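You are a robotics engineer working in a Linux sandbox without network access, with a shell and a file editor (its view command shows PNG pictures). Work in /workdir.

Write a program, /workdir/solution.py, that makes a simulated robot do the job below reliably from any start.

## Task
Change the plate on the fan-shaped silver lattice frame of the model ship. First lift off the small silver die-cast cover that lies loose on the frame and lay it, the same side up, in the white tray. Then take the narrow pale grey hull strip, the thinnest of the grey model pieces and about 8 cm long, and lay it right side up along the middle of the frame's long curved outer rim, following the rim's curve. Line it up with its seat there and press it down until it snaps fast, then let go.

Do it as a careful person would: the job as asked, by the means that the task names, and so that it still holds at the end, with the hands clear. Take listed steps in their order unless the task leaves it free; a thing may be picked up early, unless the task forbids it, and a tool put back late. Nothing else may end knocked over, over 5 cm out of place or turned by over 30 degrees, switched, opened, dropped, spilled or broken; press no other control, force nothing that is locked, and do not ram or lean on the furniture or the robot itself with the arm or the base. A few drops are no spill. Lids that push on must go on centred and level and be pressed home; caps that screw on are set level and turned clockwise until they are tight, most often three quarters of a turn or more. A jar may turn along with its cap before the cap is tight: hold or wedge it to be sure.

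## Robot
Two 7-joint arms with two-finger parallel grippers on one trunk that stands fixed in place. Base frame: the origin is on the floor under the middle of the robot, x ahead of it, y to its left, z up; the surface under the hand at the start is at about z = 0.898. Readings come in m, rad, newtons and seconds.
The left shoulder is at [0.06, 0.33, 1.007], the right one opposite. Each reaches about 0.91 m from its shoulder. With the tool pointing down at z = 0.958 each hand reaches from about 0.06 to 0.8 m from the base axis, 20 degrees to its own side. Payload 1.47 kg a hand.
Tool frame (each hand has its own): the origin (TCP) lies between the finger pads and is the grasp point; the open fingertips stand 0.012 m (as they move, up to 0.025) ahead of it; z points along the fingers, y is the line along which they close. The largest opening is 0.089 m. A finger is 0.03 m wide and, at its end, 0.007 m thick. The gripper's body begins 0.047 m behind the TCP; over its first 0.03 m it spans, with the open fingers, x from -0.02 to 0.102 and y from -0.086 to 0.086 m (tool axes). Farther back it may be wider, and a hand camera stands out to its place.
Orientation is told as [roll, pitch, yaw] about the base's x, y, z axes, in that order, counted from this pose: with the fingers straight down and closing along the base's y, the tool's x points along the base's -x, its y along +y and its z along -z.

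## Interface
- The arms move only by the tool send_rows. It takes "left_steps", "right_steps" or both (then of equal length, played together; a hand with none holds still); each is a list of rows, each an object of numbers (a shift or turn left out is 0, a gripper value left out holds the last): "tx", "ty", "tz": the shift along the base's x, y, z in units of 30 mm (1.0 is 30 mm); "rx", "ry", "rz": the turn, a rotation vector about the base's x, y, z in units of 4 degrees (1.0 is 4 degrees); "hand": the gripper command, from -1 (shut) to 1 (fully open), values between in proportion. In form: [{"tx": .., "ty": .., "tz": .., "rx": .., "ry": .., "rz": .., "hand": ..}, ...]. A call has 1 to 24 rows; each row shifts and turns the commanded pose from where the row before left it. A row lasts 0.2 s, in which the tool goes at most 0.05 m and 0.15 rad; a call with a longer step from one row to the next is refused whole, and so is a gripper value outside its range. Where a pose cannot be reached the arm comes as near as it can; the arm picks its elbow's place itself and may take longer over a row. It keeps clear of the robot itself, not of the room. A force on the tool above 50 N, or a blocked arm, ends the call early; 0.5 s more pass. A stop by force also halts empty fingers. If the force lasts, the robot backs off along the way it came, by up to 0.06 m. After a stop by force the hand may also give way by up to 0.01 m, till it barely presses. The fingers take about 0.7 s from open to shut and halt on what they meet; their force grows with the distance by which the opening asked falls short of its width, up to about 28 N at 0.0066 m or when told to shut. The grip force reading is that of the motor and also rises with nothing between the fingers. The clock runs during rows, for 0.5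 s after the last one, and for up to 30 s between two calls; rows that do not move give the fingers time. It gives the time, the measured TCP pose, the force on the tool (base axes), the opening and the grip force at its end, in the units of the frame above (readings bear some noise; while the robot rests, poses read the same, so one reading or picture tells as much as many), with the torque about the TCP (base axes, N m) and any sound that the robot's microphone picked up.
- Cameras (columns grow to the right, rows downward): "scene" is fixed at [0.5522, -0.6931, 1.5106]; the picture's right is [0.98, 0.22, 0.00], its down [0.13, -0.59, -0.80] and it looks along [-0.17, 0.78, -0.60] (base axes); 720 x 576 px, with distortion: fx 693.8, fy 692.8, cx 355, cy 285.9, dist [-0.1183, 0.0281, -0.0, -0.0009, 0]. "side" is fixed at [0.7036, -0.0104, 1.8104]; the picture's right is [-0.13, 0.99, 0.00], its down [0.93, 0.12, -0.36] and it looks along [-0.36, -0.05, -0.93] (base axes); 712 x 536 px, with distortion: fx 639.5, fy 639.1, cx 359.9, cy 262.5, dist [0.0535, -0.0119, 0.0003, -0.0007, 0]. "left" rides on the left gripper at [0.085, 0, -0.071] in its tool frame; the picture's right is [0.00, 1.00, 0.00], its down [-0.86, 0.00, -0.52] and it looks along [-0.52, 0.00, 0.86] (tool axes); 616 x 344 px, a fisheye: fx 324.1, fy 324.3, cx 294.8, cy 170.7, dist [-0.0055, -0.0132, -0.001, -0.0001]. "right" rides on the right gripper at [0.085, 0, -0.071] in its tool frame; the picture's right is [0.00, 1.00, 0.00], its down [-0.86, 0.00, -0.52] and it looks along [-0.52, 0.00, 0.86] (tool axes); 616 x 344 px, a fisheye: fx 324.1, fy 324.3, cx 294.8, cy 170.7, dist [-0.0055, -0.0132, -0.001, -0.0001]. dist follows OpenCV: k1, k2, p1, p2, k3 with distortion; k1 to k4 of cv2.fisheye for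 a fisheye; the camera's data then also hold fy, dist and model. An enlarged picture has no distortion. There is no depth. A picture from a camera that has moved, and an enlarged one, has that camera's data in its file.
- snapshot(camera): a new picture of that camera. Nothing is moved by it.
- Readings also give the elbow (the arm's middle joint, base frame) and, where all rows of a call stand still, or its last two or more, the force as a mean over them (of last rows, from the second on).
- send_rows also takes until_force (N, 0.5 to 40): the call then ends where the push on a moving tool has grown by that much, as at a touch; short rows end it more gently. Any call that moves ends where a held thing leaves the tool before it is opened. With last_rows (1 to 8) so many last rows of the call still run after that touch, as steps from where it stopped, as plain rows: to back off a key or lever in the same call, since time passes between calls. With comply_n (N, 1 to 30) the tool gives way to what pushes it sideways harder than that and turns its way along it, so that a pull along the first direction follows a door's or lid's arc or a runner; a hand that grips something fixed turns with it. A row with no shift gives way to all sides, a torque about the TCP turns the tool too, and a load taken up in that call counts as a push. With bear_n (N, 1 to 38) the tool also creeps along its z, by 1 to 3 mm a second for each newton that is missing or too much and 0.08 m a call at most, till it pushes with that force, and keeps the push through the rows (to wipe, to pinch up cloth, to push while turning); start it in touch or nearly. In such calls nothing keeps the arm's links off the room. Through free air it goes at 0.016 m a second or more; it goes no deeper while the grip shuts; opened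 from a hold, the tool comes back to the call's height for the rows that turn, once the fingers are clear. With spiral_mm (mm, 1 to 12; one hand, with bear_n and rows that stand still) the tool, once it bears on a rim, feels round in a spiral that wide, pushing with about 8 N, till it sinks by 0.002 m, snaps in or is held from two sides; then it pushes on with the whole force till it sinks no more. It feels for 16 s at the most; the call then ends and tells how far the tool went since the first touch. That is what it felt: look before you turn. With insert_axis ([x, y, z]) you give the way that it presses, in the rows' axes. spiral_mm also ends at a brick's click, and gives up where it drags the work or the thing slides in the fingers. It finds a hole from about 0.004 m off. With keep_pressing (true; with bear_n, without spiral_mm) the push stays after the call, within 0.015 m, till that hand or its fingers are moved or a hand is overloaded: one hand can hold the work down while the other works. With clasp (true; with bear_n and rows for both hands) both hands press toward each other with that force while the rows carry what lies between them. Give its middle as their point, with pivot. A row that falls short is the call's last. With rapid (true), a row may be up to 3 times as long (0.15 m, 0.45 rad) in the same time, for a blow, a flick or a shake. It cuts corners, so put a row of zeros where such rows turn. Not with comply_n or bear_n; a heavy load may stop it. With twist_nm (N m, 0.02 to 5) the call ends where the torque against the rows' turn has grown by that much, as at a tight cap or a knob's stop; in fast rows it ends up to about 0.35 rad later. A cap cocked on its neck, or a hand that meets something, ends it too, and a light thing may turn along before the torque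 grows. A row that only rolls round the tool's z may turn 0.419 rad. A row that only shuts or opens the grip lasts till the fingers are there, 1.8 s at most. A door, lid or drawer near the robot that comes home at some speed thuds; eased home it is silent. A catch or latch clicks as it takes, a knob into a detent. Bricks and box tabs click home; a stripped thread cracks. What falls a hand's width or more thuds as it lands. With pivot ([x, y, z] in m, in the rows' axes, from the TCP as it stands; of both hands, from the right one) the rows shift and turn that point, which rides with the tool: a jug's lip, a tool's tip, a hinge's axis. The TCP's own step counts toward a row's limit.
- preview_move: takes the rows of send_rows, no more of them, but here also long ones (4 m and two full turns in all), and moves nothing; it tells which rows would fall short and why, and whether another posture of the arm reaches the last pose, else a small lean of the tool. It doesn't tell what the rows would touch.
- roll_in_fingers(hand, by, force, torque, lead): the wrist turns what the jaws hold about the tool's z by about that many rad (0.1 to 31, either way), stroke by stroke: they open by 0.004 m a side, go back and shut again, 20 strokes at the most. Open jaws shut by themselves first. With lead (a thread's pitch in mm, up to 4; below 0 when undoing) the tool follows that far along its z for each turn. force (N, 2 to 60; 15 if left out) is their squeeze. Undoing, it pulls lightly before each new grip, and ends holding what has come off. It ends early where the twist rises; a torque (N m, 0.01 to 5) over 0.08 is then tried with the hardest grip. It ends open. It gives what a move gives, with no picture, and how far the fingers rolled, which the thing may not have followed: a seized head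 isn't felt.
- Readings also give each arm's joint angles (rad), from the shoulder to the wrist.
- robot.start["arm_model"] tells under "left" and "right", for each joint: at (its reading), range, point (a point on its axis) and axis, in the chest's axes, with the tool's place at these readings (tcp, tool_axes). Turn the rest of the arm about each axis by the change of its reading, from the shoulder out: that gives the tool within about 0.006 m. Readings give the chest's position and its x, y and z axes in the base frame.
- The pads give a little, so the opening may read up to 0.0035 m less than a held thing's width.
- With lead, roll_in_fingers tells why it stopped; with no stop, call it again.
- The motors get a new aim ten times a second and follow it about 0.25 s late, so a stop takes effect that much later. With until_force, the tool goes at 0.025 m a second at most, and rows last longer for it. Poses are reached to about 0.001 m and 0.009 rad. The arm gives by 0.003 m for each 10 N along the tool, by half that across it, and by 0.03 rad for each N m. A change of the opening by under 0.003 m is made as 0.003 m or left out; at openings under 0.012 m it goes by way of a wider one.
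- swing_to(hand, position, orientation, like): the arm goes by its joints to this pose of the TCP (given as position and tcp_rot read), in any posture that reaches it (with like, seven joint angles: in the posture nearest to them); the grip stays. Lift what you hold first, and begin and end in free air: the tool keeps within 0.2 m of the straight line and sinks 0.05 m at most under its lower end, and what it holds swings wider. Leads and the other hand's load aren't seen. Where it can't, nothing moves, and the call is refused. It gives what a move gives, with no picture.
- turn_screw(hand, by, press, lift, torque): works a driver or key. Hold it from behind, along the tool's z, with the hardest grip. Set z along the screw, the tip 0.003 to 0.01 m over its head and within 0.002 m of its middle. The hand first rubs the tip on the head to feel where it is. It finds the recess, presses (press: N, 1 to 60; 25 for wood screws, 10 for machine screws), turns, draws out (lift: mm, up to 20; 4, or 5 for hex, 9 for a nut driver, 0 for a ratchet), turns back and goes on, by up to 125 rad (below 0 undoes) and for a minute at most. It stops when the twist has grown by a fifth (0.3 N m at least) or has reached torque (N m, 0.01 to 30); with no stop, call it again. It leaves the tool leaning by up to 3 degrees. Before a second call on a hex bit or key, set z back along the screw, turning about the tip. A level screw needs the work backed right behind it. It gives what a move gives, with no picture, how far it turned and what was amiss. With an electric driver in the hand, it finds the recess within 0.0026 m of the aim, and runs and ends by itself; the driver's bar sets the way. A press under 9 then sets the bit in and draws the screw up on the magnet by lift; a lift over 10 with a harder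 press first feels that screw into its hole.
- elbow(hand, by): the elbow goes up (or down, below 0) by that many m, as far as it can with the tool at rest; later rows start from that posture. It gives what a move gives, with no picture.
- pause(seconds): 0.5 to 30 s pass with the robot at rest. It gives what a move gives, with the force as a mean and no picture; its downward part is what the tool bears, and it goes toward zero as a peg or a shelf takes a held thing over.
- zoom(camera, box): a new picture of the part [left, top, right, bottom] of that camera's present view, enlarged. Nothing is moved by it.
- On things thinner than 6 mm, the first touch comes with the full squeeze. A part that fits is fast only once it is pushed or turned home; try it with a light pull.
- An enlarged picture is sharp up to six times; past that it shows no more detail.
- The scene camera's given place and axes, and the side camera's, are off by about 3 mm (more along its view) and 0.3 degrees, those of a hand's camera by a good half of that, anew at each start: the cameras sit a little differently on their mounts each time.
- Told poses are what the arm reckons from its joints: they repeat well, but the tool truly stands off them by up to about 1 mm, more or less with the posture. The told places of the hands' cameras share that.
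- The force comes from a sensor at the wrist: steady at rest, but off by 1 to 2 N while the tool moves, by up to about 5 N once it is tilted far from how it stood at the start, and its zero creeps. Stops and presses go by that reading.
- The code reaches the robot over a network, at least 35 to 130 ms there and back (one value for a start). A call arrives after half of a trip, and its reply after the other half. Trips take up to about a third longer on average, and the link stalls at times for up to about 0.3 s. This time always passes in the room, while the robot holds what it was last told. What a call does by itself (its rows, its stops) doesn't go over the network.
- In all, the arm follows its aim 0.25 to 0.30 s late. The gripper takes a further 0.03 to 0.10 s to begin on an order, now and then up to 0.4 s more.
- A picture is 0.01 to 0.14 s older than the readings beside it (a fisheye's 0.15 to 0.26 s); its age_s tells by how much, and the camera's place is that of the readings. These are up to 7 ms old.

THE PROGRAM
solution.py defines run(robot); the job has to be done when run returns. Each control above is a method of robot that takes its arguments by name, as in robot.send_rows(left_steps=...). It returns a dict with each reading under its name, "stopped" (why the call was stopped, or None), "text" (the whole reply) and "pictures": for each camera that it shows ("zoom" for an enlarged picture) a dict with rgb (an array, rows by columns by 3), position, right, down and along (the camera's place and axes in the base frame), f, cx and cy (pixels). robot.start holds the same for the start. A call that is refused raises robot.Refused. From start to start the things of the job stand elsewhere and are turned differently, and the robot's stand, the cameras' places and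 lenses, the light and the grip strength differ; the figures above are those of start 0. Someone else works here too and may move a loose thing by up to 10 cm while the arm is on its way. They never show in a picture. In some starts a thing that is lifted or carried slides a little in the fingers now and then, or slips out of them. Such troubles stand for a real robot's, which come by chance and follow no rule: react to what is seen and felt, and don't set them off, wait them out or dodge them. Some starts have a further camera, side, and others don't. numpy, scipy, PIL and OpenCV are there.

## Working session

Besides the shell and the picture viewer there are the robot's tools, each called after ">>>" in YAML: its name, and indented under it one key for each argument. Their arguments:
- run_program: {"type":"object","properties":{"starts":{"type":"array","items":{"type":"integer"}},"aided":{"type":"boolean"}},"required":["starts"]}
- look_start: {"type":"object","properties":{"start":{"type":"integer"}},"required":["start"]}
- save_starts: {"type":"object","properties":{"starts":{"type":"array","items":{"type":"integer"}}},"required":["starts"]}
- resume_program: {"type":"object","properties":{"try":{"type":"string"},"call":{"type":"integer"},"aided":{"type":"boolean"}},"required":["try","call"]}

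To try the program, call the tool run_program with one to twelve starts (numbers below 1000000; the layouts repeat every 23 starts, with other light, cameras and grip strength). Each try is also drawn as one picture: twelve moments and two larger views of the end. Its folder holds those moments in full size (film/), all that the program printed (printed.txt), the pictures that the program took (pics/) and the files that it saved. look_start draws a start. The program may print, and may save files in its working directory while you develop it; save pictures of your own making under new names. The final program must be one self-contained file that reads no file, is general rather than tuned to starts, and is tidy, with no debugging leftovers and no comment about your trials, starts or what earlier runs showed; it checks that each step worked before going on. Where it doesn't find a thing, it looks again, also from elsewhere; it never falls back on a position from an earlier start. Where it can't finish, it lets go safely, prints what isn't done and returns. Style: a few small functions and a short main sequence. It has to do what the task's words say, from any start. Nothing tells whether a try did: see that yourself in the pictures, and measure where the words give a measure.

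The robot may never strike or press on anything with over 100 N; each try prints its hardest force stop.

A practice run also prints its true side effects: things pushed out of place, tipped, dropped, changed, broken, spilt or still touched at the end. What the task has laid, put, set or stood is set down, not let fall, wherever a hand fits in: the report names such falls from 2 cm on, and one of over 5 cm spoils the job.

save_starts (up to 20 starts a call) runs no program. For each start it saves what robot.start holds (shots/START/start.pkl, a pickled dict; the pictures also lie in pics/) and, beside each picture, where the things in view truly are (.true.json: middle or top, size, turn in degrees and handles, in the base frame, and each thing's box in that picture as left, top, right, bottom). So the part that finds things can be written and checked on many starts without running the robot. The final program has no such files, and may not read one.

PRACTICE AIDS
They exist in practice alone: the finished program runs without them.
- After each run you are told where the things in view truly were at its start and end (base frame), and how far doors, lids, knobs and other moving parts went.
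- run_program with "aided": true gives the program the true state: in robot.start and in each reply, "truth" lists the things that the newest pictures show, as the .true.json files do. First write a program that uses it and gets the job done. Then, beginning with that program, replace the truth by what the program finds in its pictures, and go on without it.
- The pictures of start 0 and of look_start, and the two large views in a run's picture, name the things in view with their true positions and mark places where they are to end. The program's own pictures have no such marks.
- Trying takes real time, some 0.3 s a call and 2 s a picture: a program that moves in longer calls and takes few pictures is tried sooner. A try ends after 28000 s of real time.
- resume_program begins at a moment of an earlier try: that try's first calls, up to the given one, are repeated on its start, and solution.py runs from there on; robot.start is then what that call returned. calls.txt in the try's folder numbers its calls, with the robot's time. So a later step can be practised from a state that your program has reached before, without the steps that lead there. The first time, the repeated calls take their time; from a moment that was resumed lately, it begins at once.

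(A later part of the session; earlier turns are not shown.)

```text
truly, parts that move: starboard frame screw turns from 0 (shut) to 3240 (open) degrees: -0 at the start, -0 to -0 on the way, 0 at the end; port frame screw turns from 0 (shut) to 3240 (open) degrees: -0 at the start, -0 to -0 on the way, 0 at the end; tweezers leg turns from 0 (shut) to 5 (open) degrees: -0 at the start, -0 to -0 on the way, -0 at the end; nipper handle turns from 0 (shut) to 16 (open) degrees: -0 at the start, -0 to -0 on the way, -0 at the end; remote number 9 key slides from 0 (shut) to 1 (open) mm: -0 at the start, -0 to -0 on the way, -0 at the end; remote number 6 key slides from 0 (shut) to 1 (open) mm: -0 at the start, -0 to -0 on the way, -0 at the end; work light key slides from 0 (shut) to 1 (open) mm: -0 at the start, -0 to -0 on the way, -0 at the end; torch button slides from 0 (shut) to 2 (open) mm: -0 at the start, -0 to -0 on the way, -0 at the end
slips 0 short 0

start 219: the program ran to its end; ended at 137 s after 105 calls; force stops 0; side effects: none; picture: runs/097_start219/film.png
truly, at the start (base frame, m): die-cast hull cover middle [0.42, -0.151, 0.912], turned -90.0 degrees; parts tray top [0.62, -0.1, 0.903], turned -90.0 degrees; metal ship frame middle [0.389, -0.15, 0.903], turned -90.0 degrees; narrow hull strip middle [0.349, 0.098, 0.899], turned -90.0 degrees; strip of black tape middle [0.549, -0.261, 0.9], turned -90.0 degrees; phone middle [0.595, 0.193, 0.906], turned -96.0 degrees; tweezers leg middle [0.591, 0.038, 0.905], turned to -0.0 degrees (shut 0.0, open 5.0); tweezers middle [0.596, 0.03, 0.905], turned -21.0 degrees; cable clip middle [0.557, 0.305, 0.906], turned -62.0 degrees; remote number 9 key middle [0.651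, 0.11, 0.917], slid to -0.0 (shut 0.0, open 0.001); nipper handle middle [0.611, -0.277, 0.904], turned to -0.0 degrees (shut 0.0, open 16.0); remote number 8 key middle [0.654, 0.12, 0.917], slid to -0.0 (shut 0.0, open 0.001); remote number 7 key middle [0.657, 0.131, 0.917], slid to -0.0 (shut 0.0, open 0.001); remote number 6 key middle [0.661, 0.107, 0.917], slid to -0.0 (shut 0.0, open 0.001); remote number 5 key middle [0.664, 0.117, 0.917], slid to -0.0 (shut 0.0, open 0.001); parts tray middle [0.62, -0.1, 0.91], turned -90.0 degrees
truly, at the end (base frame, m): die-cast hull cover middle [0.627, -0.099, 0.909], turned 89.0 degrees; parts tray top [0.62, -0.1, 0.903], turned -90.0 degrees; metal ship frame middle [0.388, -0.15, 0.903], turned -90.0 degrees; bridge deck middle [0.348, 0.613, 0.907], turned -90.0 degrees; white charging plug middle [0.527, 0.469, 0.9], turned 180.0 degrees; work light key middle [0.573, 0.443, 0.936], slid to -0.0 (shut 0.0, open 0.001); pipette middle [0.543, 0.408, 0.905], turned 8.0 degrees; model holder stand middle [0.56, -0.542, 0.93], turned -90.0 degrees; mixing cup middle [0.581, 0.39, 0.92], turned -50.0 degrees; pocket work light middle [0.593, 0.438, 0.915], turned -90.0 degrees; work light dimmer key middle [0.617, 0.443, 0.936], slid to -0.0 (shut 0.0, open 0.001); cable clip middle [0.557, 0.305, 0.906], turned -62.0 degrees; water bottle cap middle [0.35, 0.81, 1.051], turned -90.0 degrees; hand drill grip middle [0.597, -0.541, 0.914], turned -86.0 degrees; small camera middle [0.607, 0.544, 0.922], turned -148.0 degrees; pink sanding stick middle [0.601, -0.485, 0.902], turned -28.0 degrees
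truly, parts that move: tweezers leg turns from 0 (shut) to 5 (open) degrees: -0 at the start, -0 to -0 on the way, -0 at the end; remote number 9 key slides from 0 (shut) to 1 (open) mm: -0 at the start, -0 to -0 on the way, -0 at the end; nipper handle turns from 0 (shut) to 16 (open) degrees: -0 at the start, -0 to -0 on the way, -0 at the end; remote number 8 key slides from 0 (shut) to 1 (open) mm: -0 at the start, -0 to -0 on the way, -0 at the end; remote number 7 key slides from 0 (shut) to 1 (open) mm: -0 at the start, -0 to -0 on the way, -0 at the end; remote number 6 key slides from 0 (shut) to 1 (open) mm: -0 at the start, -0 to -0 on the way, -0 at the end; remote number 5 key slides from 0 (shut) to 1 (open) mm: -0 at the start, -0 to -0 on the way, -0 at the end; work light key slides from 0 (shut) to 1 (open) mm: -0 at the start, -0 to -0 on the way, -0 at the end
slips 1 short 0

start 220: the program ran to its end; ended at 118 s after 82 calls; force stops 0; side effects: none; picture: runs/097_start220/film.png
truly, at the start (base frame, m): die-cast hull cover middle [0.421, -0.187, 0.912], turned -90.0 degrees; parts tray top [0.67, 0.0, 0.903], turned -90.0 degrees; metal ship frame middle [0.39, -0.186, 0.903], turned -90.0 degrees; narrow hull strip middle [0.399, 0.198, 0.899], turned -90.0 degrees; starboard frame screw middle [0.309, -0.23, 0.913], turned to -0.0 degrees (shut 0.0, open 3240.0); port frame screw middle [0.309, -0.142, 0.913], turned to -0.0 degrees (shut 0.0, open 3240.0); tweezers middle [0.646, 0.13, 0.905], turned -21.0 degrees; tweezers leg middle [0.641, 0.138, 0.905], turned to -0.0 degrees (shut 0.0, open 5.0); phone middle [0.645, 0.293, 0.906], turned -96.0 degrees; parts tray middle [0.67, 0.0, 0.91], turned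 -90.0 degrees; remote number 9 key middle [0.701, 0.211, 0.917], slid to -0.0 (shut 0.0, open 0.001); strip of black tape middle [0.599, -0.161, 0.9], turned -90.0 degrees; measuring cup middle [0.714, 0.16, 0.916], turned -90.0 degrees; remote number 8 key middle [0.704, 0.221, 0.917], slid to -0.0 (shut 0.0, open 0.001); remote number 6 key middle [0.711, 0.208, 0.917], slid to -0.0 (shut 0.0, open 0.001); remote number 7 key middle [0.707, 0.231, 0.917], slid to -0.0 (shut 0.0, open 0.001)
truly, at the end (base frame, m): die-cast hull cover middle [0.671, 0.001, 0.909], turned -91.0 degrees; parts tray top [0.67, 0.0, 0.903], turned -90.0 degrees; metal ship frame middle [0.389, -0.186, 0.903], turned -90.0 degrees; model holder stand middle [0.61, -0.442, 0.93], turned -90.0 degrees; pipette middle [0.593, 0.508, 0.905], turned 8.0 degrees; bridge deck middle [0.398, 0.713, 0.907], turned -90.0 degrees; black pigment tub middle [0.584, -0.589, 0.922], turned -90.0 degrees; cable clip middle [0.607, 0.405, 0.906], turned -62.0 degrees; white charging plug middle [0.576, 0.569, 0.9], turned 180.0 degrees; work light key middle [0.623, 0.543, 0.936], slid to -0.0 (shut 0.0, open 0.001); mixing cup middle [0.631, 0.491, 0.92], turned -50.0 degrees; narrow hull strip middle [0.475, -0.188, 0.909], turned -89.0 degrees; port frame screw middle [0.309, -0.142, 0.913], turned to 0.0 degrees (shut 0.0, open 3240.0); hand drill grip middle [0.647, -0.441, 0.914], turned -86.0 degrees; pocket work light middle [0.643, 0.538, 0.915], turned -90.0 degrees; lamp remote key middle [0.663, 0.444, 0.922], slid to -0.0 (shut 0.0, open 0.001)
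truly, parts that move: starboard frame screw turns from 0 (shut) to 3240 (open) degrees: -0 at the start, -0 to -0 on the way, 0 at the end; port frame screw turns from 0 (shut) to 3240 (open) degrees: -0 at the start, -0 to -0 on the way, 0 at the end; tweezers leg turns from 0 (shut) to 5 (open) degrees: -0 at the start, -0 to -0 on the way, -0 at the end; remote number 9 key slides from 0 (shut) to 1 (open) mm: -0 at the start, -0 to -0 on the way, -0 at the end; remote number 8 key slides from 0 (shut) to 1 (open) mm: -0 at the start, -0 to -0 on the way, -0 at the end; remote number 6 key slides from 0 (shut) to 1 (open) mm: -0 at the start, -0 to -0 on the way, -0 at the end; remote number 7 key slides from 0 (shut) to 1 (open) mm: -0 at the start, -0 to -0 on the way, -0 at the end; work light key slides from 0 (shut) to 1 (open) mm: -0 at the start, -0 to -0 on the way, -0 at the end
slips 0 short 0

start 221: the program ran to its end; ended at 123 s after 86 calls; force stops 0; side effects: none; picture: runs/097_start221/film.png
truly, at the start (base frame, m): die-cast hull cover middle [0.427, -0.101, 0.912], turned -90.0 degrees; parts tray top [0.72, -0.05, 0.903], turned -90.0 degrees; metal ship frame middle [0.396, -0.1, 0.903], turned -90.0 degrees; starboard frame screw middle [0.315, -0.144, 0.913], turned to -0.0 degrees (shut 0.0, open 3240.0); narrow hull strip middle [0.449, 0.148, 0.899], turned -90.0 degrees; strip of black tape middle [0.649, -0.211, 0.9], turned -90.0 degrees; tweezers middle [0.696, 0.08, 0.905], turned -21.0 degrees; tweezers leg middle [0.691, 0.088, 0.905], turned to -0.0 degrees (shut 0.0, open 5.0); phone middle [0.695, 0.243, 0.906], turned -96.0 degrees; nipper handle middle [0.711, -0.227, 0.904], turned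 to -0.0 degrees (shut 0.0, open 16.0); remote number 9 key middle [0.751, 0.16, 0.917], slid to -0.0 (shut 0.0, open 0.001); parts tray middle [0.72, -0.05, 0.91], turned -90.0 degrees; computer mouse middle [0.711, -0.337, 0.918], turned -78.0 degrees; remote number 8 key middle [0.754, 0.17, 0.917], slid to -0.0 (shut 0.0, open 0.001); cable clip middle [0.657, 0.355, 0.906], turned -62.0 degrees; measuring cup middle [0.764, 0.11, 0.916], turned -90.0 degrees
truly, at the end (base frame, m): die-cast hull cover middle [0.718, -0.049, 0.909], turned 91.0 degrees; parts tray top [0.72, -0.05, 0.903], turned -90.0 degrees; metal ship frame middle [0.396, -0.1, 0.903], turned -90.0 degrees; bridge deck middle [0.448, 0.663, 0.907], turned -90.0 degrees; starboard frame screw middle [0.316, -0.144, 0.913], turned to 0.0 degrees (shut 0.0, open 3240.0); model holder stand middle [0.66, -0.492, 0.93], turned -90.0 degrees; pipette middle [0.643, 0.458, 0.905], turned 8.0 degrees; white charging plug middle [0.627, 0.519, 0.9], turned 180.0 degrees; work light key middle [0.673, 0.493, 0.936], slid to -0.0 (shut 0.0, open 0.001); cable clip middle [0.657, 0.355, 0.906], turned -62.0 degrees; mixing cup middle [0.681, 0.44, 0.92], turned -50.0 degrees; black pigment tub middle [0.634, -0.639, 0.922], turned -90.0 degrees; pocket work light middle [0.693, 0.488, 0.915], turned -90.0 degrees; hand drill grip middle [0.697, -0.491, 0.914], turned -86.0 degrees
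truly, parts that move: starboard frame screw turns from 0 (shut) to 3240 (open) degrees: -0 at the start, -0 to -0 on the way, 0 at the end; tweezers leg turns from 0 (shut) to 5 (open) degrees: -0 at the start, -0 to -0 on the way, -0 at the end; nipper handle turns from 0 (shut) to 16 (open) degrees: -0 at the start, -0 to -0 on the way, -0 at the end; remote number 9 key slides from 0 (shut) to 1 (open) mm: -0 at the start, -0 to -0 on the way, -0 at the end; remote number 8 key slides from 0 (shut) to 1 (open) mm: -0 at the start, -0 to -0 on the way, -0 at the end; work light key slides from 0 (shut) to 1 (open) mm: -0 at the start, -0 to -0 on the way, -0 at the end; port frame screw turns from 0 (shut) to 3240 (open) degrees: -0 at the start, -0 to -0 on the way, 0 at the end; remote number 6 key slides from 0 (shut) to 1 (open) mm: -0 at the start, -0 to -0 on the way, -0 at the end
slips 0 short 0

start 222: the program ran to its end; ended at 113 s after 75 calls; force stops 0; side effects: none; picture: runs/097_start222/film.png
truly, at the start (base frame, m): die-cast hull cover middle [0.319, -0.101, 0.912], turned -90.0 degrees; parts tray top [0.62, -0.05, 0.903], turned -90.0 degrees; metal ship frame middle [0.288, -0.1, 0.903], turned -90.0 degrees; starboard frame screw middle [0.207, -0.144, 0.913], turned to -0.0 degrees (shut 0.0, open 3240.0); narrow hull strip middle [0.349, 0.148, 0.899], turned -90.0 degrees; port frame screw middle [0.207, -0.056, 0.913], turned to -0.0 degrees (shut 0.0, open 3240.0); strip of black tape middle [0.549, -0.211, 0.9], turned -90.0 degrees; tweezers middle [0.596, 0.08, 0.905], turned -21.0 degrees; tweezers leg middle [0.591, 0.088, 0.905], turned to -0.0 degrees (shut 0.0, open 5.0); nipper handle middle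 [0.611, -0.227, 0.904], turned to -0.0 degrees (shut 0.0, open 16.0); phone middle [0.595, 0.243, 0.906], turned -96.0 degrees; computer mouse middle [0.611, -0.337, 0.918], turned -78.0 degrees; parts tray middle [0.62, -0.05, 0.91], turned -90.0 degrees; remote number 9 key middle [0.651, 0.16, 0.917], slid to -0.0 (shut 0.0, open 0.001); remote number 8 key middle [0.654, 0.17, 0.917], slid to -0.0 (shut 0.0, open 0.001); remote number 7 key middle [0.657, 0.181, 0.917], slid to -0.0 (shut 0.0, open 0.001)
truly, at the end (base frame, m): die-cast hull cover middle [0.623, -0.046, 0.909], turned -91.0 degrees; parts tray top [0.62, -0.05, 0.903], turned -90.0 degrees; metal ship frame middle [0.287, -0.1, 0.903], turned -90.0 degrees; model holder stand middle [0.56, -0.492, 0.93], turned -90.0 degrees; pipette middle [0.543, 0.458, 0.905], turned 8.0 degrees; work light key middle [0.573, 0.493, 0.936], slid to -0.0 (shut 0.0, open 0.001); bridge deck middle [0.348, 0.663, 0.907], turned -90.0 degrees; white charging plug middle [0.527, 0.519, 0.9], turned 180.0 degrees; mixing cup middle [0.581, 0.44, 0.92], turned -50.0 degrees; cable clip middle [0.557, 0.355, 0.906], turned -62.0 degrees; camera record key middle [0.583, 0.595, 0.949], slid to -0.0 (shut 0.0, open 0.001); pocket work light middle [0.593, 0.488, 0.915], turned -90.0 degrees; hand drill grip middle [0.597, -0.491, 0.914], turned -86.0 degrees; work light dimmer key middle [0.617, 0.493, 0.936], slid to -0.0 (shut 0.0, open 0.001); black pigment tub middle [0.534, -0.639, 0.922], turned -90.0 degrees; lamp remote key middle [0.613, 0.393, 0.922], slid to -0.0 (shut 0.0, open 0.001)
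truly, parts that move: starboard frame screw turns from 0 (shut) to 3240 (open) degrees: -0 at the start, -0 to -0 on the way, 0 at the end; port frame screw turns from 0 (shut) to 3240 (open) degrees: -0 at the start, -0 to -0 on the way, 0 at the end; tweezers leg turns from 0 (shut) to 5 (open) degrees: -0 at the start, -0 to -0 on the way, -0 at the end; nipper handle turns from 0 (shut) to 16 (open) degrees: -0 at the start, -0 to -0 on the way, -0 at the end; remote number 9 key slides from 0 (shut) to 1 (open) mm: -0 at the start, -0 to -0 on the way, -0 at the end; remote number 8 key slides from 0 (shut) to 1 (open) mm: -0 at the start, -0 to -0 on the way, -0 at the end; remote number 7 key slides from 0 (shut) to 1 (open) mm: -0 at the start, -0 to -0 on the way, -0 at the end; work light key slides from 0 (shut) to 1 (open) mm: -0 at the start, -0 to -0 on the way, -0 at the end
slips 0 short 0

start 202: the program ran to its end; ended at 128 s after 97 calls; force stops 0; side effects: none; picture: runs/097_start202/film.png
truly, at the start (base frame, m): die-cast hull cover middle [0.421, -0.196, 0.912], turned -90.0 degrees; parts tray top [0.67, -0.05, 0.903], turned -90.0 degrees; metal ship frame middle [0.39, -0.195, 0.903], turned -90.0 degrees; starboard frame screw middle [0.309, -0.239, 0.913], turned to -0.0 degrees (shut 0.0, open 3240.0); port frame screw middle [0.309, -0.151, 0.913], turned to -0.0 degrees (shut 0.0, open 3240.0); narrow hull strip middle [0.399, 0.148, 0.899], turned -90.0 degrees; strip of black tape middle [0.599, -0.211, 0.9], turned -90.0 degrees; nipper handle middle [0.661, -0.227, 0.904], turned to -0.0 degrees (shut 0.0, open 16.0); computer mouse middle [0.661, -0.337, 0.918], turned -78.0 degrees; window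 insert middle [0.649, -0.402, 0.901], turned -19.0 degrees; model holder stand middle [0.61, -0.492, 0.93], turned -90.0 degrees; window insert middle [0.659, -0.403, 0.901], turned -7.0 degrees; sprue nippers middle [0.707, -0.23, 0.904], turned -106.0 degrees; pink sanding stick middle [0.651, -0.435, 0.902], turned -28.0 degrees; window insert middle [0.669, -0.408, 0.901], turned -63.0 degrees; window insert middle [0.676, -0.398, 0.901], turned -86.0 degrees
truly, at the end (base frame, m): die-cast hull cover middle [0.664, -0.038, 0.909], turned -90.0 degrees; parts tray top [0.67, -0.05, 0.903], turned -90.0 degrees; metal ship frame middle [0.39, -0.195, 0.903], turned -90.0 degrees; bridge deck middle [0.398, 0.663, 0.907], turned -90.0 degrees; model holder stand middle [0.61, -0.492, 0.93], turned -90.0 degrees; pipette middle [0.593, 0.458, 0.905], turned 8.0 degrees; white charging plug middle [0.577, 0.519, 0.9], turned 180.0 degrees; work light key middle [0.623, 0.493, 0.936], slid to -0.0 (shut 0.0, open 0.001); mixing cup middle [0.631, 0.44, 0.92], turned -50.0 degrees; narrow hull strip middle [0.475, -0.197, 0.909], turned -90.0 degrees; cable clip middle [0.607, 0.355, 0.906], turned -62.0 degrees; black pigment tub middle [0.584, -0.639, 0.922], turned -90.0 degrees; pocket work light middle [0.643, 0.488, 0.915], turned -90.0 degrees; hand drill grip middle [0.647, -0.491, 0.914], turned -86.0 degrees; pink sanding stick middle [0.651, -0.435, 0.902], turned -28.0 degrees; lamp remote key middle [0.663, 0.393, 0.922], slid to -0.0 (shut 0.0, open 0.001)
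truly, parts that move: starboard frame screw turns from 0 (shut) to 3240 (open) degrees: -0 at the start, -0 to -0 on the way, 0 at the end; port frame screw turns from 0 (shut) to 3240 (open) degrees: -0 at the start, -0 to -0 on the way, 0 at the end; nipper handle turns from 0 (shut) to 16 (open) degrees: -0 at the start, -0 to -0 on the way, -0 at the end; work light key slides from 0 (shut) to 1 (open) mm: -0 at the start, -0 to -0 on the way, -0 at the end; tweezers leg turns from 0 (shut) to 5 (open) degrees: -0 at the start, -0 to -0 on the way, -0 at the end; remote channel down key slides from 0 (shut) to 1 (open) mm: -0 at the start, -0 to -0 on the way, -0 at the end; torch button slides from 0 (shut) to 2 (open) mm: -0 at the start, -0 to -0 on the way, -0 at the end; remote number 9 key slides from 0 (shut) to 1 (open) mm: -0 at the start, -0 to -0 on the way, -0 at the end
slips 1 short 0
```

```bash
cd /workdir && ls && cat build.sh && python3 dev/rounds.py $(cd runs; ls -d 097_*) 2>&1 | tail -80
```

```text
__pycache__
build.sh
dev
m0.png
m1.png
mont.py
pics
runs
shots
solution.py
src
src_v1
src_v10
src_v2
src_v3
src_v4
src_v5
src_v6
src_v7
src_v8
src_v9
src_v9b
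start0
summ.py
t.py
#!/bin/sh
cd /workdir
cat src/a_vision.py src/b_arm.py src/c_task.py > src/main.py
if [ "$1" = final ]; then cp src/main.py solution.py; else cat src/main.py dev/tail.py $1 > solution.py; fi
python3 -m py_compile solution.py && wc -l solution.py
097_start202 LOST 
69 R (399,148,1|-90,0) z-1 op9.6 12s snap 
end (475,-197,11|-90,0)
097_start212 
55 L (399,198,1|-90,0) z-0 op9.6 11s snap 
end (551,-52,11|-90,0)
097_start213 
47 R (399,148,1|-90,0) z-0 op9.6 12s snap 
end (558,-101,11|-90,0)
097_start214 
46 R (349,98,1|-90,0) z-1 op9.6 11s snap 
end (373,-152,11|-89,0)
097_start215 
55 L (398,198,1|-91,0) z-0 op9.5 LOST 5s 
78 L (449,11,9|-82,166) z6 op9.5 11s 
102 L (402,178,1|-86,178) z-1 op9.2 LOST 6s 
124 L (384,146,1|-8,178) z2 op6.0 EMPTY LOST 1s 
144 L (382,137,1|-11,178) z-1 op8.8 10s 
158 LP (384,74,10|103,166) z4 op8.0 10s 
181 L (397,178,1|-101,0) z-0 op9.5 LOST 2s 
202 L (376,181,1|-100,0) z-1 op9.5 12s snap 
end (482,-33,11|-100,0)
097_start216 
46 R (399,148,1|-90,0) z-0 op9.6 11s snap 
end (535,-102,11|-90,0)
097_start217 LOST 
72 L (399,198,1|-90,0) z-0 op9.7 12s snap 
end (513,-52,11|-90,0)
097_start218 
46 R (399,148,1|-90,0) z-1 op9.5 13s snap 
end (475,-170,11|-90,0)
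097_start219 
53 R (349,98,1|-90,0) z-1 op9.5 LOST 4s 
75 R (349,91,1|-83,0) z-1 op9.5 12s snap 
end (474,-152,11|-90,0)
097_start220 
46 R (399,198,1|-90,0) z-2 op9.6 14s snap 
end (475,-188,11|-89,0)
097_start221 
59 L (449,148,1|-90,0) z-0 op9.5 11s snap 
end (482,-101,11|-89,0)
097_start222 
48 L (349,148,1|-90,0) z-0 op9.7 12s snap 
end (373,-101,11|-89,0)
```

```bash
cd /workdir && wc -l src/*.py && cat src/a_vision.py
```

```text
  293 src/a_vision.py
  223 src/b_arm.py
  404 src/c_task.py
  920 src/main.py
 1840 total
"""Moves the die-cast cover from the ship frame into the tray, then snaps the hull strip onto the rim.

Lengths are in metres and angles in radians, except for the outlines, which are in millimetres.
A pose is a 4 x 4 matrix in the base frame; the origin of each thing lies on its top face.
"""
from contextlib import suppress

import cv2
import numpy as np
from scipy.ndimage import gaussian_filter1d, map_coordinates, maximum_filter
from scipy.spatial import KDTree
from scipy.spatial.transform import Rotation

MM = 0.001
TABLE_Z = 0.898
WORK_CENTRE, WORK_RADIUS = (0.5, 0.0), 0.45
LOOKOUTS = (0.4, 0.05), (0.55, -0.1), (0.4, 0.25), (0.3, -0.15)      # where a hand goes to search from
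FULL_OPENING = 0.0887
FINGER_LENGTH = 0.025        # from the TCP to the tips of nearly shut fingers
CARRY_Z = TABLE_Z + 0.044    # the TCP's height at which the held strip clears the frame and its screws
OVER_TRAY_Z = TABLE_Z + 0.061    # and that at which the held cover clears the tray's walls
COVER_WIDTH, STRIP_WIDTH = 25.3 * MM, 9.7 * MM      # as the fingers read them
UPRIGHT_REACH = 0.675        # from the shoulder, with the fingers straight down


# ---------------------------------------------------------------- poses

def shifted(x=0.0, y=0.0, z=0.0):
    pose = np.eye(4)
    pose[:3, 3] = x, y, z
    return pose


def turned(rotation_vector):
    pose = np.eye(4)
    pose[:3, :3] = Rotation.from_rotvec(rotation_vector).as_matrix()
    return pose


def pose_at(position, yaw=0.0):
    return shifted(*position) @ turned((0, 0, yaw))


def at_height(pose, z):
    return shifted(z=z - pose[2, 3]) @ pose


def yaw_of(pose):
    return np.arctan2(pose[1, 0], pose[0, 0])


def wrap(angle, around=0.0):
    return (angle - around + np.pi) % (2 * np.pi) - np.pi + around


def distance(a, b):
    """The horizontal distance between two poses."""
    return np.linalg.norm(a[:2, 3] - b[:2, 3])


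def level(pose):
    return pose_at(pose[:3, 3], yaw_of(pose))


QUARTER_TURN, HALF_TURN = turned((0, 0, np.pi / 2)), turned((0, 0, np.pi))


# ---------------------------------------------------------------- shapes

class Shape:
    """A thing's top face: counter-clockwise polygons, and points with outward normals along their edges.

    All in millimetres: its height over the table, the cell size at which it is searched for,
    the spacing of the points, and the width of its edges.
    """

    def __init__(self, name, polygons, height, cell, spacing, edge):
        self.name, self.height, self.cell, self.edge = name, height * MM, cell * MM, edge * MM
        polygons = [np.array(p, np.float32) for p in polygons]
        edges = []
        for polygon in polygons:
            for a, b in zip(polygon, np.roll(polygon, -1, axis=0)):
                count = max(1, round(np.linalg.norm(b - a) / spacing))
                normal = np.array([b[1] - a[1], a[0] - b[0]]) / np.linalg.norm(b - a)
                for share in (np.arange(count) + 0.5) / count:
                    point = a + share * (b - a)
                    outside = tuple(map(float, point + 3 * normal))
                    if all(cv2.pointPolygonTest(p, outside, True) < -2.5 for p in polygons if p is not polygon):
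                        edges.append([*point * MM, 0, *normal, 0])
        self.points, self.normals = np.hsplit(np.array(edges), 2)
        self.polygons = [p * MM for p in polygons]


RADII = 114.4, 169.1, 224.0, 278.8       # of the frame's arcs


def bar(a, b, width):
    side = np.array([b[1] - a[1], a[0] - b[0]]) / np.linalg.norm(b - a) * width / 2
    return [a + side, b + side, b - side, a - side]


def lattice():
    """The frame's spokes and arcs; the origin is the middle of the outer rim, x points outward."""
    def node(radius, degrees):
        return radius * np.array([np.cos(np.radians(degrees)), np.sin(np.radians(degrees))]) - (RADII[-1], 0)

    spokes = [bar(node(RADII[0], a), node(RADII[-1], a), 7.5) for a in range(-30, 31, 15)]
    return spokes + [bar(node(r, a), node(r, a + 10), width)
                     for r, width in zip(RADII, (6.4, 6.5, 6.8, 6.9)) for a in range(-30, 30, 10)]


FRAME = Shape("frame", lattice(), height=9, cell=3, spacing=3, edge=1)
BOSSES = np.array([(x, side * y, 0) for x, y in ((-2.5, 15), (-62, 58), (-96, 49.5)) for side in (1, -1)]) * MM
TRAY = Shape("tray", [[(60, -72), (60, 72), (52, 80), (-52, 80), (-60, 72), (-60, -72), (-52, -80), (52, -80)]],
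             height=22, cell=4, spacing=4, edge=4)
COVER = Shape("cover", [[(-12.5, -40), (6.5, -38), (12.5, -20), (12.5, 20), (6.5, 38), (-12.5, 40)]],
              height=16, cell=1.5, spacing=1.5, edge=2.5)
STRIP = Shape("strip", [[(3.7, -40.25), (3.43, -30.6), (3.18, -22.6), (2.95, -12.7), (2.83, -2.7), (2.76, 7.2),
                         (2.64, 17.2), (2.49, 25.1), (2.29, 33.85), (-5.54, 31.65), (-5.87, 26.1), (-6.2, 21.1),
                         (-6.53, 15.2), (-6.72, 9.2), (-6.8, 3.2), (-6.8, -2.7), (-6.69, -8.7), (-6.39, -14.7),
                         (-5.93, -19.7), (-5.26, -24.6), (-4.51, -29.6), (-3.73, -34.6)]],
              height=3.3, cell=1.5, spacing=0.7, edge=1)
UPTURNED = Shape("strip", [STRIP.polygons[0][::-1] * (1, -1) / MM], height=2.5, cell=1.5, spacing=0.7, edge=1)
MIDDLE = shifted(x=-2 * MM)              # from the strip's origin to halfway between its long edges
HOLES = Shape("seat", [[(1.7 * np.cos(a), y - 1.7 * np.sin(a)) for a in np.radians(range(0, 360, 15))]
                       for y in (-15, 15)], height=11, cell=0.3, spacing=1, edge=0.4)
SEAT = shifted(-2.5 * MM, 1.9 * MM, 1.5 * MM)       # from the frame to the middle between the holes for the pegs


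# ---------------------------------------------------------------- seeing

def project(picture, points):
    """The pixels (column, row) at which points of the base frame appear."""
    rays = (points - picture["position"]) @ np.array([picture[k] for k in ("right", "down", "along")]).T
    a, b = np.moveaxis(rays[..., :2] / np.maximum(rays[..., 2:], 1e-6), -1, 0)
    k, r2 = picture.get("dist"), a * a + b * b
    if picture.get("model") == "fisheye":
        angle = np.arctan(np.sqrt(r2))
        scale = angle * np.polyval([*k[::-1], 1], angle ** 2) / np.sqrt(r2 + 1e-18)
        a, b = a * scale, b * scale
    elif k is not None:
        scale = np.polyval([k[4], k[1], k[0], 1], np.minimum(r2, 2))
        a, b = (a * scale + 2 * k[2] * a * b + k[3] * (r2 + 2 * a * a),
                b * scale + 2 * k[3] * a * b + k[2] * (r2 + 2 * b * b))
    return np.stack([picture["cx"] + picture["f"] * a, picture["cy"] + picture.get("fy", picture["f"]) * b], -1)


def brightness(picture, points):
    """The grey values at which points of the base frame appear; NaN outside the picture."""
    if "grey" not in picture:
        picture["grey"] = picture["rgb"].mean(axis=2)
    pixels = project(picture, points)
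    return map_coordinates(picture["grey"], [pixels[..., 1], pixels[..., 0]], order=1, cval=np.nan)


def strip_views(picture):
    """Two ways of seeing the strip, each with the score that it must reach.

    On the bare table it is simply bright; among the frame's bars only its greenish tint tells it apart.
    """
    rgb = cv2.GaussianBlur(np.float32(picture["rgb"]), (0, 0), 1)
    tint, grey = rgb @ np.float32((-0.58, 1, -0.42)), rgb.mean(axis=2)
    tint = (tint - grey * np.median(tint / (grey + 5))) * (rgb.max(axis=2) < 250)
    return (picture, 0.75), ({**picture, "grey": np.clip(20 + 10 * tint, 0, 150)}, 0.55)


def edge_offsets(picture, points, normals, reach, blur):
    """How far along each normal the picture turns from bright to dark, and where it does so clearly."""
    steps = np.linspace(-reach, reach, 41)
    step, row = steps[1] - steps[0], np.arange(len(points))
    profiles = brightness(picture, points[:, None] + steps[:, None] * normals[:, None])
    seen, profiles = np.isfinite(profiles).all(axis=1), np.nan_to_num(profiles)
    slopes = -gaussian_filter1d(profiles, max(1.2, blur / step), axis=1, order=1, mode="nearest")
    peak = slopes[:, 1:-1].argmax(axis=1) + 1
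    before, at, after = (slopes[row, peak + i] for i in (-1, 0, 1))
    offsets = steps[peak] + step * np.clip(0.5 * (before - after) / (before - 2 * at + after - 1e-9), -1, 1)
    inner, outer = (profiles[row, np.clip(peak + i, 0, 40)] for i in (-8, 8))
    return offsets, seen & (inner - outer > 4 + 0.1 * inner), seen


def fit(picture, shape, guess, reach, lift=0.01 * MM, tilt=1e-4):
    """Fits the shape's outline to the picture's edges within reach of a guessed pose.

    lift and tilt tell how unsure the guess's height and slope are. Returns the pose and the share
    of the outline in view that lies on edges.
    """
    pose, moved = guess.copy(), np.zeros(6)
    prior = np.diag(1 / np.array([0.05, 0.05, lift, tilt, tilt, 1.0]) ** 2)
    pixel = np.linalg.norm(guess[:3, 3] - picture["position"]) / picture["f"]
    finest = max(shape.edge, 2.5 * pixel)
    for span in np.geomspace(max(reach, finest), finest, 7):
        arms, normals, up = shape.points @ pose[:3, :3].T, shape.normals @ pose[:3, :3].T, pose[:3, 2]
        offsets, clear, seen = edge_offsets(picture, arms + pose[:3, 3], normals, span, 0.7 * pixel)
        rays = arms + pose[:3, 3] - picture["position"]
        gains = normals - np.outer((normals * rays).sum(axis=1) / (rays @ up), up)
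        jacobian, change = np.hstack([gains, np.cross(arms, gains)]), np.zeros(6)
        for tolerance in np.geomspace(span, span / 7, 8):
            weights = clear / (1 + ((offsets - jacobian @ change) / tolerance) ** 2) / (0.5 * span) ** 2
            change = np.linalg.solve(jacobian.T * weights @ jacobian + prior,
                                     jacobian.T @ (weights * offsets) - prior @ moved)
        moved += change
        pose[:3, 3] += change[:3]
        pose[:3, :3] = Rotation.from_rotvec(change[3:]).as_matrix() @ pose[:3, :3]
    on_edge = clear & (np.abs(offsets - jacobian @ change) < 0.3 * finest)
    return pose, on_edge.sum() / max(seen.sum(), 0.5 * len(seen))


def top_view(picture, z, centre, radius, cell):
    """A level grid of points round centre, and the grey values there; what is out of view counts as dark."""
    axis = np.arange(-radius, radius, cell)
    grid = np.stack(np.broadcast_arrays(centre[0] + axis, centre[1] + axis[:, None], z), axis=-1)
    view = brightness(picture, grid)
    return grid, np.float32(np.nan_to_num(view, nan=np.percentile(picture["grey"], 25)))


def best_matches(grid, shape, match):
    """Tries the shape's silhouette at all turns; match scores it at all places. Returns four poses with scores."""
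    top, top_yaw = np.zeros((2, *grid.shape[:2]))
    for yaw in np.radians(np.arange(0, 360, 4)):
        corners = [p @ turned((0, 0, yaw))[:2, :2].T / shape.cell for p in shape.polygons]
        low = np.floor(np.vstack(corners).min(axis=0)).astype(int) - 4
        size = np.ceil(np.vstack(corners).max(axis=0)).astype(int) + 5 - low
        silhouette = np.zeros(4 * size[::-1], np.uint8)
        for polygon in corners:
            cv2.fillPoly(silhouette, [np.round(4 * (polygon - low) + 1.5).astype(np.int32)], 255)
        scores = match(np.float32(cv2.resize(silhouette, tuple(size), interpolation=cv2.INTER_AREA)))
        scores = cv2.warpAffine(scores, np.c_[np.eye(2), -low], top.shape)
        top_yaw[scores > top], top = yaw, np.maximum(top, scores)
    peaks = np.argwhere((top == maximum_filter(top, 11)) & (top > 0.3))
    peaks = sorted(map(tuple, peaks), key=lambda peak: -top[peak])[:4]
    return [(pose_at(grid[peak], top_yaw[peak]), top[peak]) for peak in peaks]


def candidates(picture, shape, centre=WORK_CENTRE, radius=WORK_RADIUS, tilt=0.005):
    """Yields likely poses of a bright shape that lies on the table, each with a score from 0 to 1."""
    grid, view = top_view(picture, TABLE_Z + shape.height, centre, radius, shape.cell)
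    view += 3 * (np.indices(view.shape).sum(axis=0) % 2)        # keeps blank areas from matching
    for guess, likeness in best_matches(grid, shape, lambda s: cv2.matchTemplate(view, s, cv2.TM_CCOEFF_NORMED)):
        pose, share = best(fit(picture, shape, start, 3 * shape.cell, lift=3 * MM, tilt=tilt)
                           for start in (guess, guess @ HALF_TURN))
        yield pose, share * likeness ** 0.5


def best(scored):
    """The pose with the highest score, and that score."""
    return max(scored, key=lambda pair: pair[1], default=(None, 0.0))


def morph(image, operation, size):
    return cv2.morphologyEx(image, operation, cv2.getStructuringElement(cv2.MORPH_ELLIPSE, (size, size)))


def lone_lines(picture, frame):
    """Yields the poses of thin bright things of the strip's length with only bare table, or the frame, round them."""
    grid, view = top_view(picture, TABLE_Z + STRIP.height, WORK_CENTRE, WORK_RADIUS, MM)
    view = np.log(cv2.GaussianBlur(view, (0, 0), 1) + 10)
    edges, ridges = morph(view, cv2.MORPH_GRADIENT, 5) > 0.25, morph(view, cv2.MORPH_TOPHAT, 17) > 0.4
    edges[edges] = KDTree(FRAME.points).query((grid[edges] - frame[:3, 3]) @ frame[:3, :3])[0] > 12 * MM
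    count, patches = cv2.connectedComponents(morph(np.uint8(edges), cv2.MORPH_DILATE, 15))
    for patch in (edges & (patches == number) for number in range(1, count)):
        (x, y), size, degrees = cv2.minAreaRect(np.float32(grid[patch][:, :2]))
        if 55 * MM < max(size) < 95 * MM and min(size) < 25 * MM and (patch & ridges).sum() > 130:
            yield pose_at((x, y, TABLE_Z + STRIP.height), np.radians(degrees + 90 * np.argmin(size)))


def inside_tray(tray, points):
    """How far points lie inside the tray's outline."""
    return (TRAY.polygons[0].max(axis=0) - np.abs((points - tray[:3, 3]) @ tray[:3, :2])).min(axis=-1)


def find_cover(picture, tray, place):
    """The cover's pose near a place, or None.

    Outside the tray it is a bright patch wider than the frame's bars; inside, only its dark outline shows.
    """
    grid, view = top_view(picture, TABLE_Z + COVER.height, place[:2, 3], 0.17, COVER.cell)
    view, depth = np.log(view + 10), inside_tray(tray, grid)
    dark = np.percentile(view, 25)
    patches = morph(np.where(depth < -2 * MM, view, dark), cv2.MORPH_OPEN, 7)
    edges = (morph(patches, cv2.MORPH_GRADIENT, 3) / 0.3 * (depth < -4 * MM)
             + morph(cv2.GaussianBlur(view, (0, 0), 0.6), cv2.MORPH_BLACKHAT, 5) / 0.05 * (depth > 11 * MM))
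    edges = morph(np.minimum(edges, 1) ** 2, cv2.MORPH_DILATE, 3)
    not_cover = np.maximum(edges, (patches < dark + 0.25) & (depth < -4 * MM))

    def match(silhouette):
        body = np.float32(silhouette > 127)
        rim, core = body - morph(body, cv2.MORPH_ERODE, 3), morph(body, cv2.MORPH_ERODE, 9)
        return (cv2.matchTemplate(edges, rim / rim.sum(), cv2.TM_CCORR)
                - cv2.matchTemplate(not_cover, core / core.sum(), cv2.TM_CCORR))

    pose, score = best((pose, score - 20 * distance(pose, place) ** 2)
                       for pose, score in best_matches(grid, COVER, match))
    return pose if score > 0.5 else None
```

```bash
cd /workdir && cat src/b_arm.py
```

```text
# ---------------------------------------------------------------- the robot

class Unfinished(Exception):
    """The job can't be carried on."""


class Missed(Exception):
    """The hand didn't get to the thing, doesn't have it, or no longer has it."""


class Arm:
    """One arm. Its pose is the TCP's, counted from the fingers pointing down and closing along y."""

    def __init__(self, robot, side, pictures):
        self.robot, self.side, self.pictures, self.reply = robot, side, pictures, robot.start
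        self.sign = 1 if side == "left" else -1
        self.mid_yaw = 2.4 * self.sign
        self.shoulder = np.add(robot.start["chest position"], robot.start["arm_model"][side]["point"][0])
        self.heard, self.holding, self.taken_at = "", False, None

    @property
    def pose(self):
        pose = pose_at(self.reply[f"{self.side}_position"])
        pose[:3, :3] = Rotation.from_euler("xyz", self.reply[f"{self.side}_tcp_rot"]).as_matrix()
        return pose

    @property
    def z(self):
        return self.pose[2, 3]

    @property
    def tips(self):
        return (self.pose @ shifted(z=-FINGER_LENGTH))[:3, 3]

    @property
    def opening(self):
        return self.reply[f"{self.side}_opening"]

    @property
    def load(self):
        return -self.reply[f"{self.side}_contact_force"][2]

    @property
    def snapped(self):
        """Whether a snap was heard, and no pop of the part coming off again after it."""
        return self.heard.rfind("snap") > self.heard.rfind("pop")

    def stretch(self, pose):
        return np.linalg.norm(pose[:2, 3] - self.shoulder[:2])

    def grip_pose(self, pose, turn=0.0):
        """The upright pose that grips a thing across its width and leaves the wrist room for a later turn."""
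        def effort(yaw):
            yaw = wrap(yaw, self.mid_yaw)
            strain = max(abs(yaw - self.mid_yaw), abs(wrap(yaw + turn - self.mid_yaw)))
            return abs(yaw - wrap(yaw_of(self.pose), self.mid_yaw)) + 10 * (strain > 2.8)
        return pose_at(pose[:3, 3], min(yaw_of(pose) + np.pi / 2, yaw_of(pose) - np.pi / 2, key=effort))

    def leaning(self, pose, spare=0.0):
        """Tips an upright pose about the fingertips, as far as the arm needs to get there with reach to spare."""
        outward = np.append(pose[:2, 3] - self.shoulder[:2], 0) / self.stretch(pose)
        lean = np.clip((self.stretch(pose) + spare - UPRIGHT_REACH) / 0.24, 0, 0.45)
        tips = pose @ shifted(z=-FINGER_LENGTH) @ turned(lean * np.cross(outward, (0, 0, 1)) @ pose[:3, :3])
        return shifted(z=40 * MM * lean) @ tips @ shifted(z=FINGER_LENGTH)

    def send(self, rows, **options):
        self.pictures.clear()
        rows = [{key: float(value) for key, value in row.items()} for row in rows]
        self.reply = self.robot.send_rows(**{f"{self.side}_steps": rows}, **options)
        self.heard += str(self.reply.get("heard", ""))
        stopped = self.reply["stopped"]
        if self.holding and (self.reply[f"{self.side}_grip_force"] < 4 or "left the tool" in str(stopped)):
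            raise Missed
        return stopped

    def open(self, width):
        self.holding = False
        self.send([{"hand": min(2 * width / FULL_OPENING - 1, 1)}])

    def grip(self, width, squeeze):
        """Shuts on a thing of this width and tells whether it has it. If so, moves raise Missed once it is lost."""
        self.open(width - squeeze)
        self.holding, self.taken_at = -3.3 * MM < self.opening - width < 2 * MM, self.pose
        return self.holding

    def follow(self, poses, **options):
        """Goes through these poses, with one row for each, unless it is stopped."""
        rows = []
        for a, b in zip([self.pose, *poses], poses):
            turn = Rotation.from_matrix(b[:3, :3] @ a[:3, :3].T).as_rotvec(degrees=True)
            rows.append(dict(zip(("tx", "ty", "tz", "rx", "ry", "rz"), [*(b - a)[:3, 3] / 0.03, *turn / 4])))
        for first in range(0, len(rows), 24):
            if self.send(rows[first:first + 24], **options):
                return

    def move(self, target, step=40 * MM):
        """Goes straight to a pose, turning the wrist within its range. Tells whether it got there."""
        ends = self.pose, target
        yaws = [wrap(yaw_of(end), self.mid_yaw) for end in ends]
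        leans = [Rotation.from_matrix((end @ turned((0, 0, -yaw)))[:3, :3]).as_rotvec()
                 for end, yaw in zip(ends, yaws)]
        places = [end[:3, 3] for end in ends]
        angle = abs(yaws[1] - yaws[0]) + np.linalg.norm(leans[1] - leans[0])
        count = 2 + int(max(np.linalg.norm(places[1] - places[0]) / step, angle / 0.14))
        path = zip(*(np.linspace(*pair, count)[1:] for pair in (places, leans, yaws)))
        self.follow([shifted(*place) @ turned(lean) @ turned((0, 0, yaw)) for place, lean, yaw in path])
        return np.all(np.abs(self.pose - target) < (0.04, 0.04, 0.04, 5 * MM))

    def rise(self, z, step=40 * MM):
        """Goes straight up to this height; after a press, the first move only takes the load off."""
        for _ in range(3):
            if self.z < z - 1.5 * MM:
                self.move(at_height(self.pose, z), step)

    def hover(self, pose, height):
        """Goes to where the hand's camera looks at an upright pose's place, the TCP this far over the table.

        If its posture keeps it from getting there, it sets out afresh from its parking place.
        """
        self.rise(TABLE_Z + 0.07)
        low = self.leaning(at_height(pose, TABLE_Z + FINGER_LENGTH), spare=0.4 * (height - 0.05))
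        view = low @ shifted(z=height - FINGER_LENGTH)
        if not self.move(view):
            self.park()
            self.move(view)

    def touch_down(self, above, step=10 * MM, tips_z=TABLE_Z - 10 * MM):
        """Goes to a pose and sinks till it meets something, twice over to be sure, or till the tips are at tips_z."""
        if not self.move(above, step):
            raise Missed
        last = np.inf
        while last - self.z > 0.7 * MM and self.z > tips_z + FINGER_LENGTH + 0.7 * MM:
            last, drop = self.z, min(self.z - FINGER_LENGTH - tips_z, 24 * MM)
            count = int(np.ceil(0.99 * drop / MM))
            self.send([{"tz": -drop / count / 0.03}] * count, until_force=2.5)

    def let_go(self):
        """Opens the fingers a little and draws them straight up."""
        self.open(self.opening + 9 * MM)
        self.rise(self.z + 15 * MM, 5 * MM)
        self.rise(TABLE_Z + 0.085)

    def set_down(self, hand):
        """Carries what it holds to over this pose of the hand, and sets it down there."""
        self.rise(self.taken_at[2, 3] + 19 * MM, 4 * MM)
        self.touch_down(at_height(hand, self.z), 20 * MM)
        self.let_go()

    def drag(self, spot, way):
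        """Draws a flat thing 18 mm along the table, with the shut fingertips on this spot of its back."""
        self.open(0)
        self.touch_down(at_height(self.grip_pose(spot), TABLE_Z + FINGER_LENGTH + 20 * MM))
        tx, ty = way[:2] / np.linalg.norm(way[:2]) * 2 * MM / 0.03
        self.send([{}] * 6 + [{"tx": tx, "ty": ty}] * 9, bear_n=6)
        self.rise(TABLE_Z + 0.1)

    def park(self):
        """Goes out of the way and back to its first posture, after setting down anything that it still holds."""
        if self.holding:
            self.holding = False
            self.touch_down(self.pose)
            self.let_go()
        home = pose_at((0.33, 0.45 * self.sign, TABLE_Z + 0.27))
        if distance(self.pose, home) > 0.01:
            self.rise(TABLE_Z + 0.085)
            self.move(home)
            with suppress(self.robot.Refused):
                self.reply = self.robot.swing_to(hand=self.side, position=home[:3, 3].tolist(), orientation=[0, 0, 0],
                                                 like=self.robot.start[f"{self.side}_joint angles"])


class Bench:
    """The two arms and the cameras, and the ways of finding things with them."""

    def __init__(self, robot):
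        self.robot, self.pictures = robot, dict(robot.start["pictures"])
        self.cameras = list(self.pictures)
        self.arms = [Arm(robot, side, self.pictures) for side in ("left", "right")]

    def look(self, camera):
        """The camera's present picture; it is taken anew after any move."""
        if camera not in self.pictures:
            self.pictures[camera] = self.robot.snapshot(camera=camera)["pictures"][camera]
        return self.pictures[camera]

    def zoom(self, camera, pose):
        """An enlarged picture of the 12 cm round a place."""
        view = self.look(camera)
        half = min(0.062 * view["f"] / np.linalg.norm(pose[:3, 3] - view["position"]), 130) * np.array([1, 0.5])
        centre = np.clip(project(view, pose[:3, 3]), half, view["rgb"].shape[1::-1] - half)
        box = [int(edge) for edge in (*centre - half, *centre + half)]
        return self.robot.zoom(camera=camera, box=box)["pictures"]["zoom"]

    def nearer_arm(self, *poses):
        """The arm that best reaches all of these poses; the other one is moved out of its way."""
        near, far = sorted(self.arms, key=lambda arm: max(map(arm.stretch, poses)))
        far.park()
        return near

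    def confirm(self, camera, shape, pose, needed=0.4):
        """A known pose as this camera now shows it, and whether it does show the shape there."""
        seen, share = fit(self.look(camera), shape, pose, 20 * MM, lift=4 * MM, tilt=0.005)
        return (seen, True) if share > needed else (pose, False)

    def search(self, shape):
        """The shape's pose from the camera that shows it best, or None."""
        pose, score = best(found for camera in self.cameras for found in candidates(self.look(camera), shape))
        return level(pose) if score > 0.65 else None

    def locate(self, shape, search=None):
        """Searches for the shape, if need be again with the arms out of the way and from other places."""
        search, places = search or (lambda: self.search(shape)), [None, *LOOKOUTS]
        while (pose := search()) is None:
            if not places:
                raise Unfinished(f"the {shape.name} is nowhere to be seen")
            for arm in self.arms:
                arm.park()
            if place := places.pop(0):
                view = pose_at((*place, TABLE_Z + 0.22))
                self.nearer_arm(view).move(view)
        return pose
```

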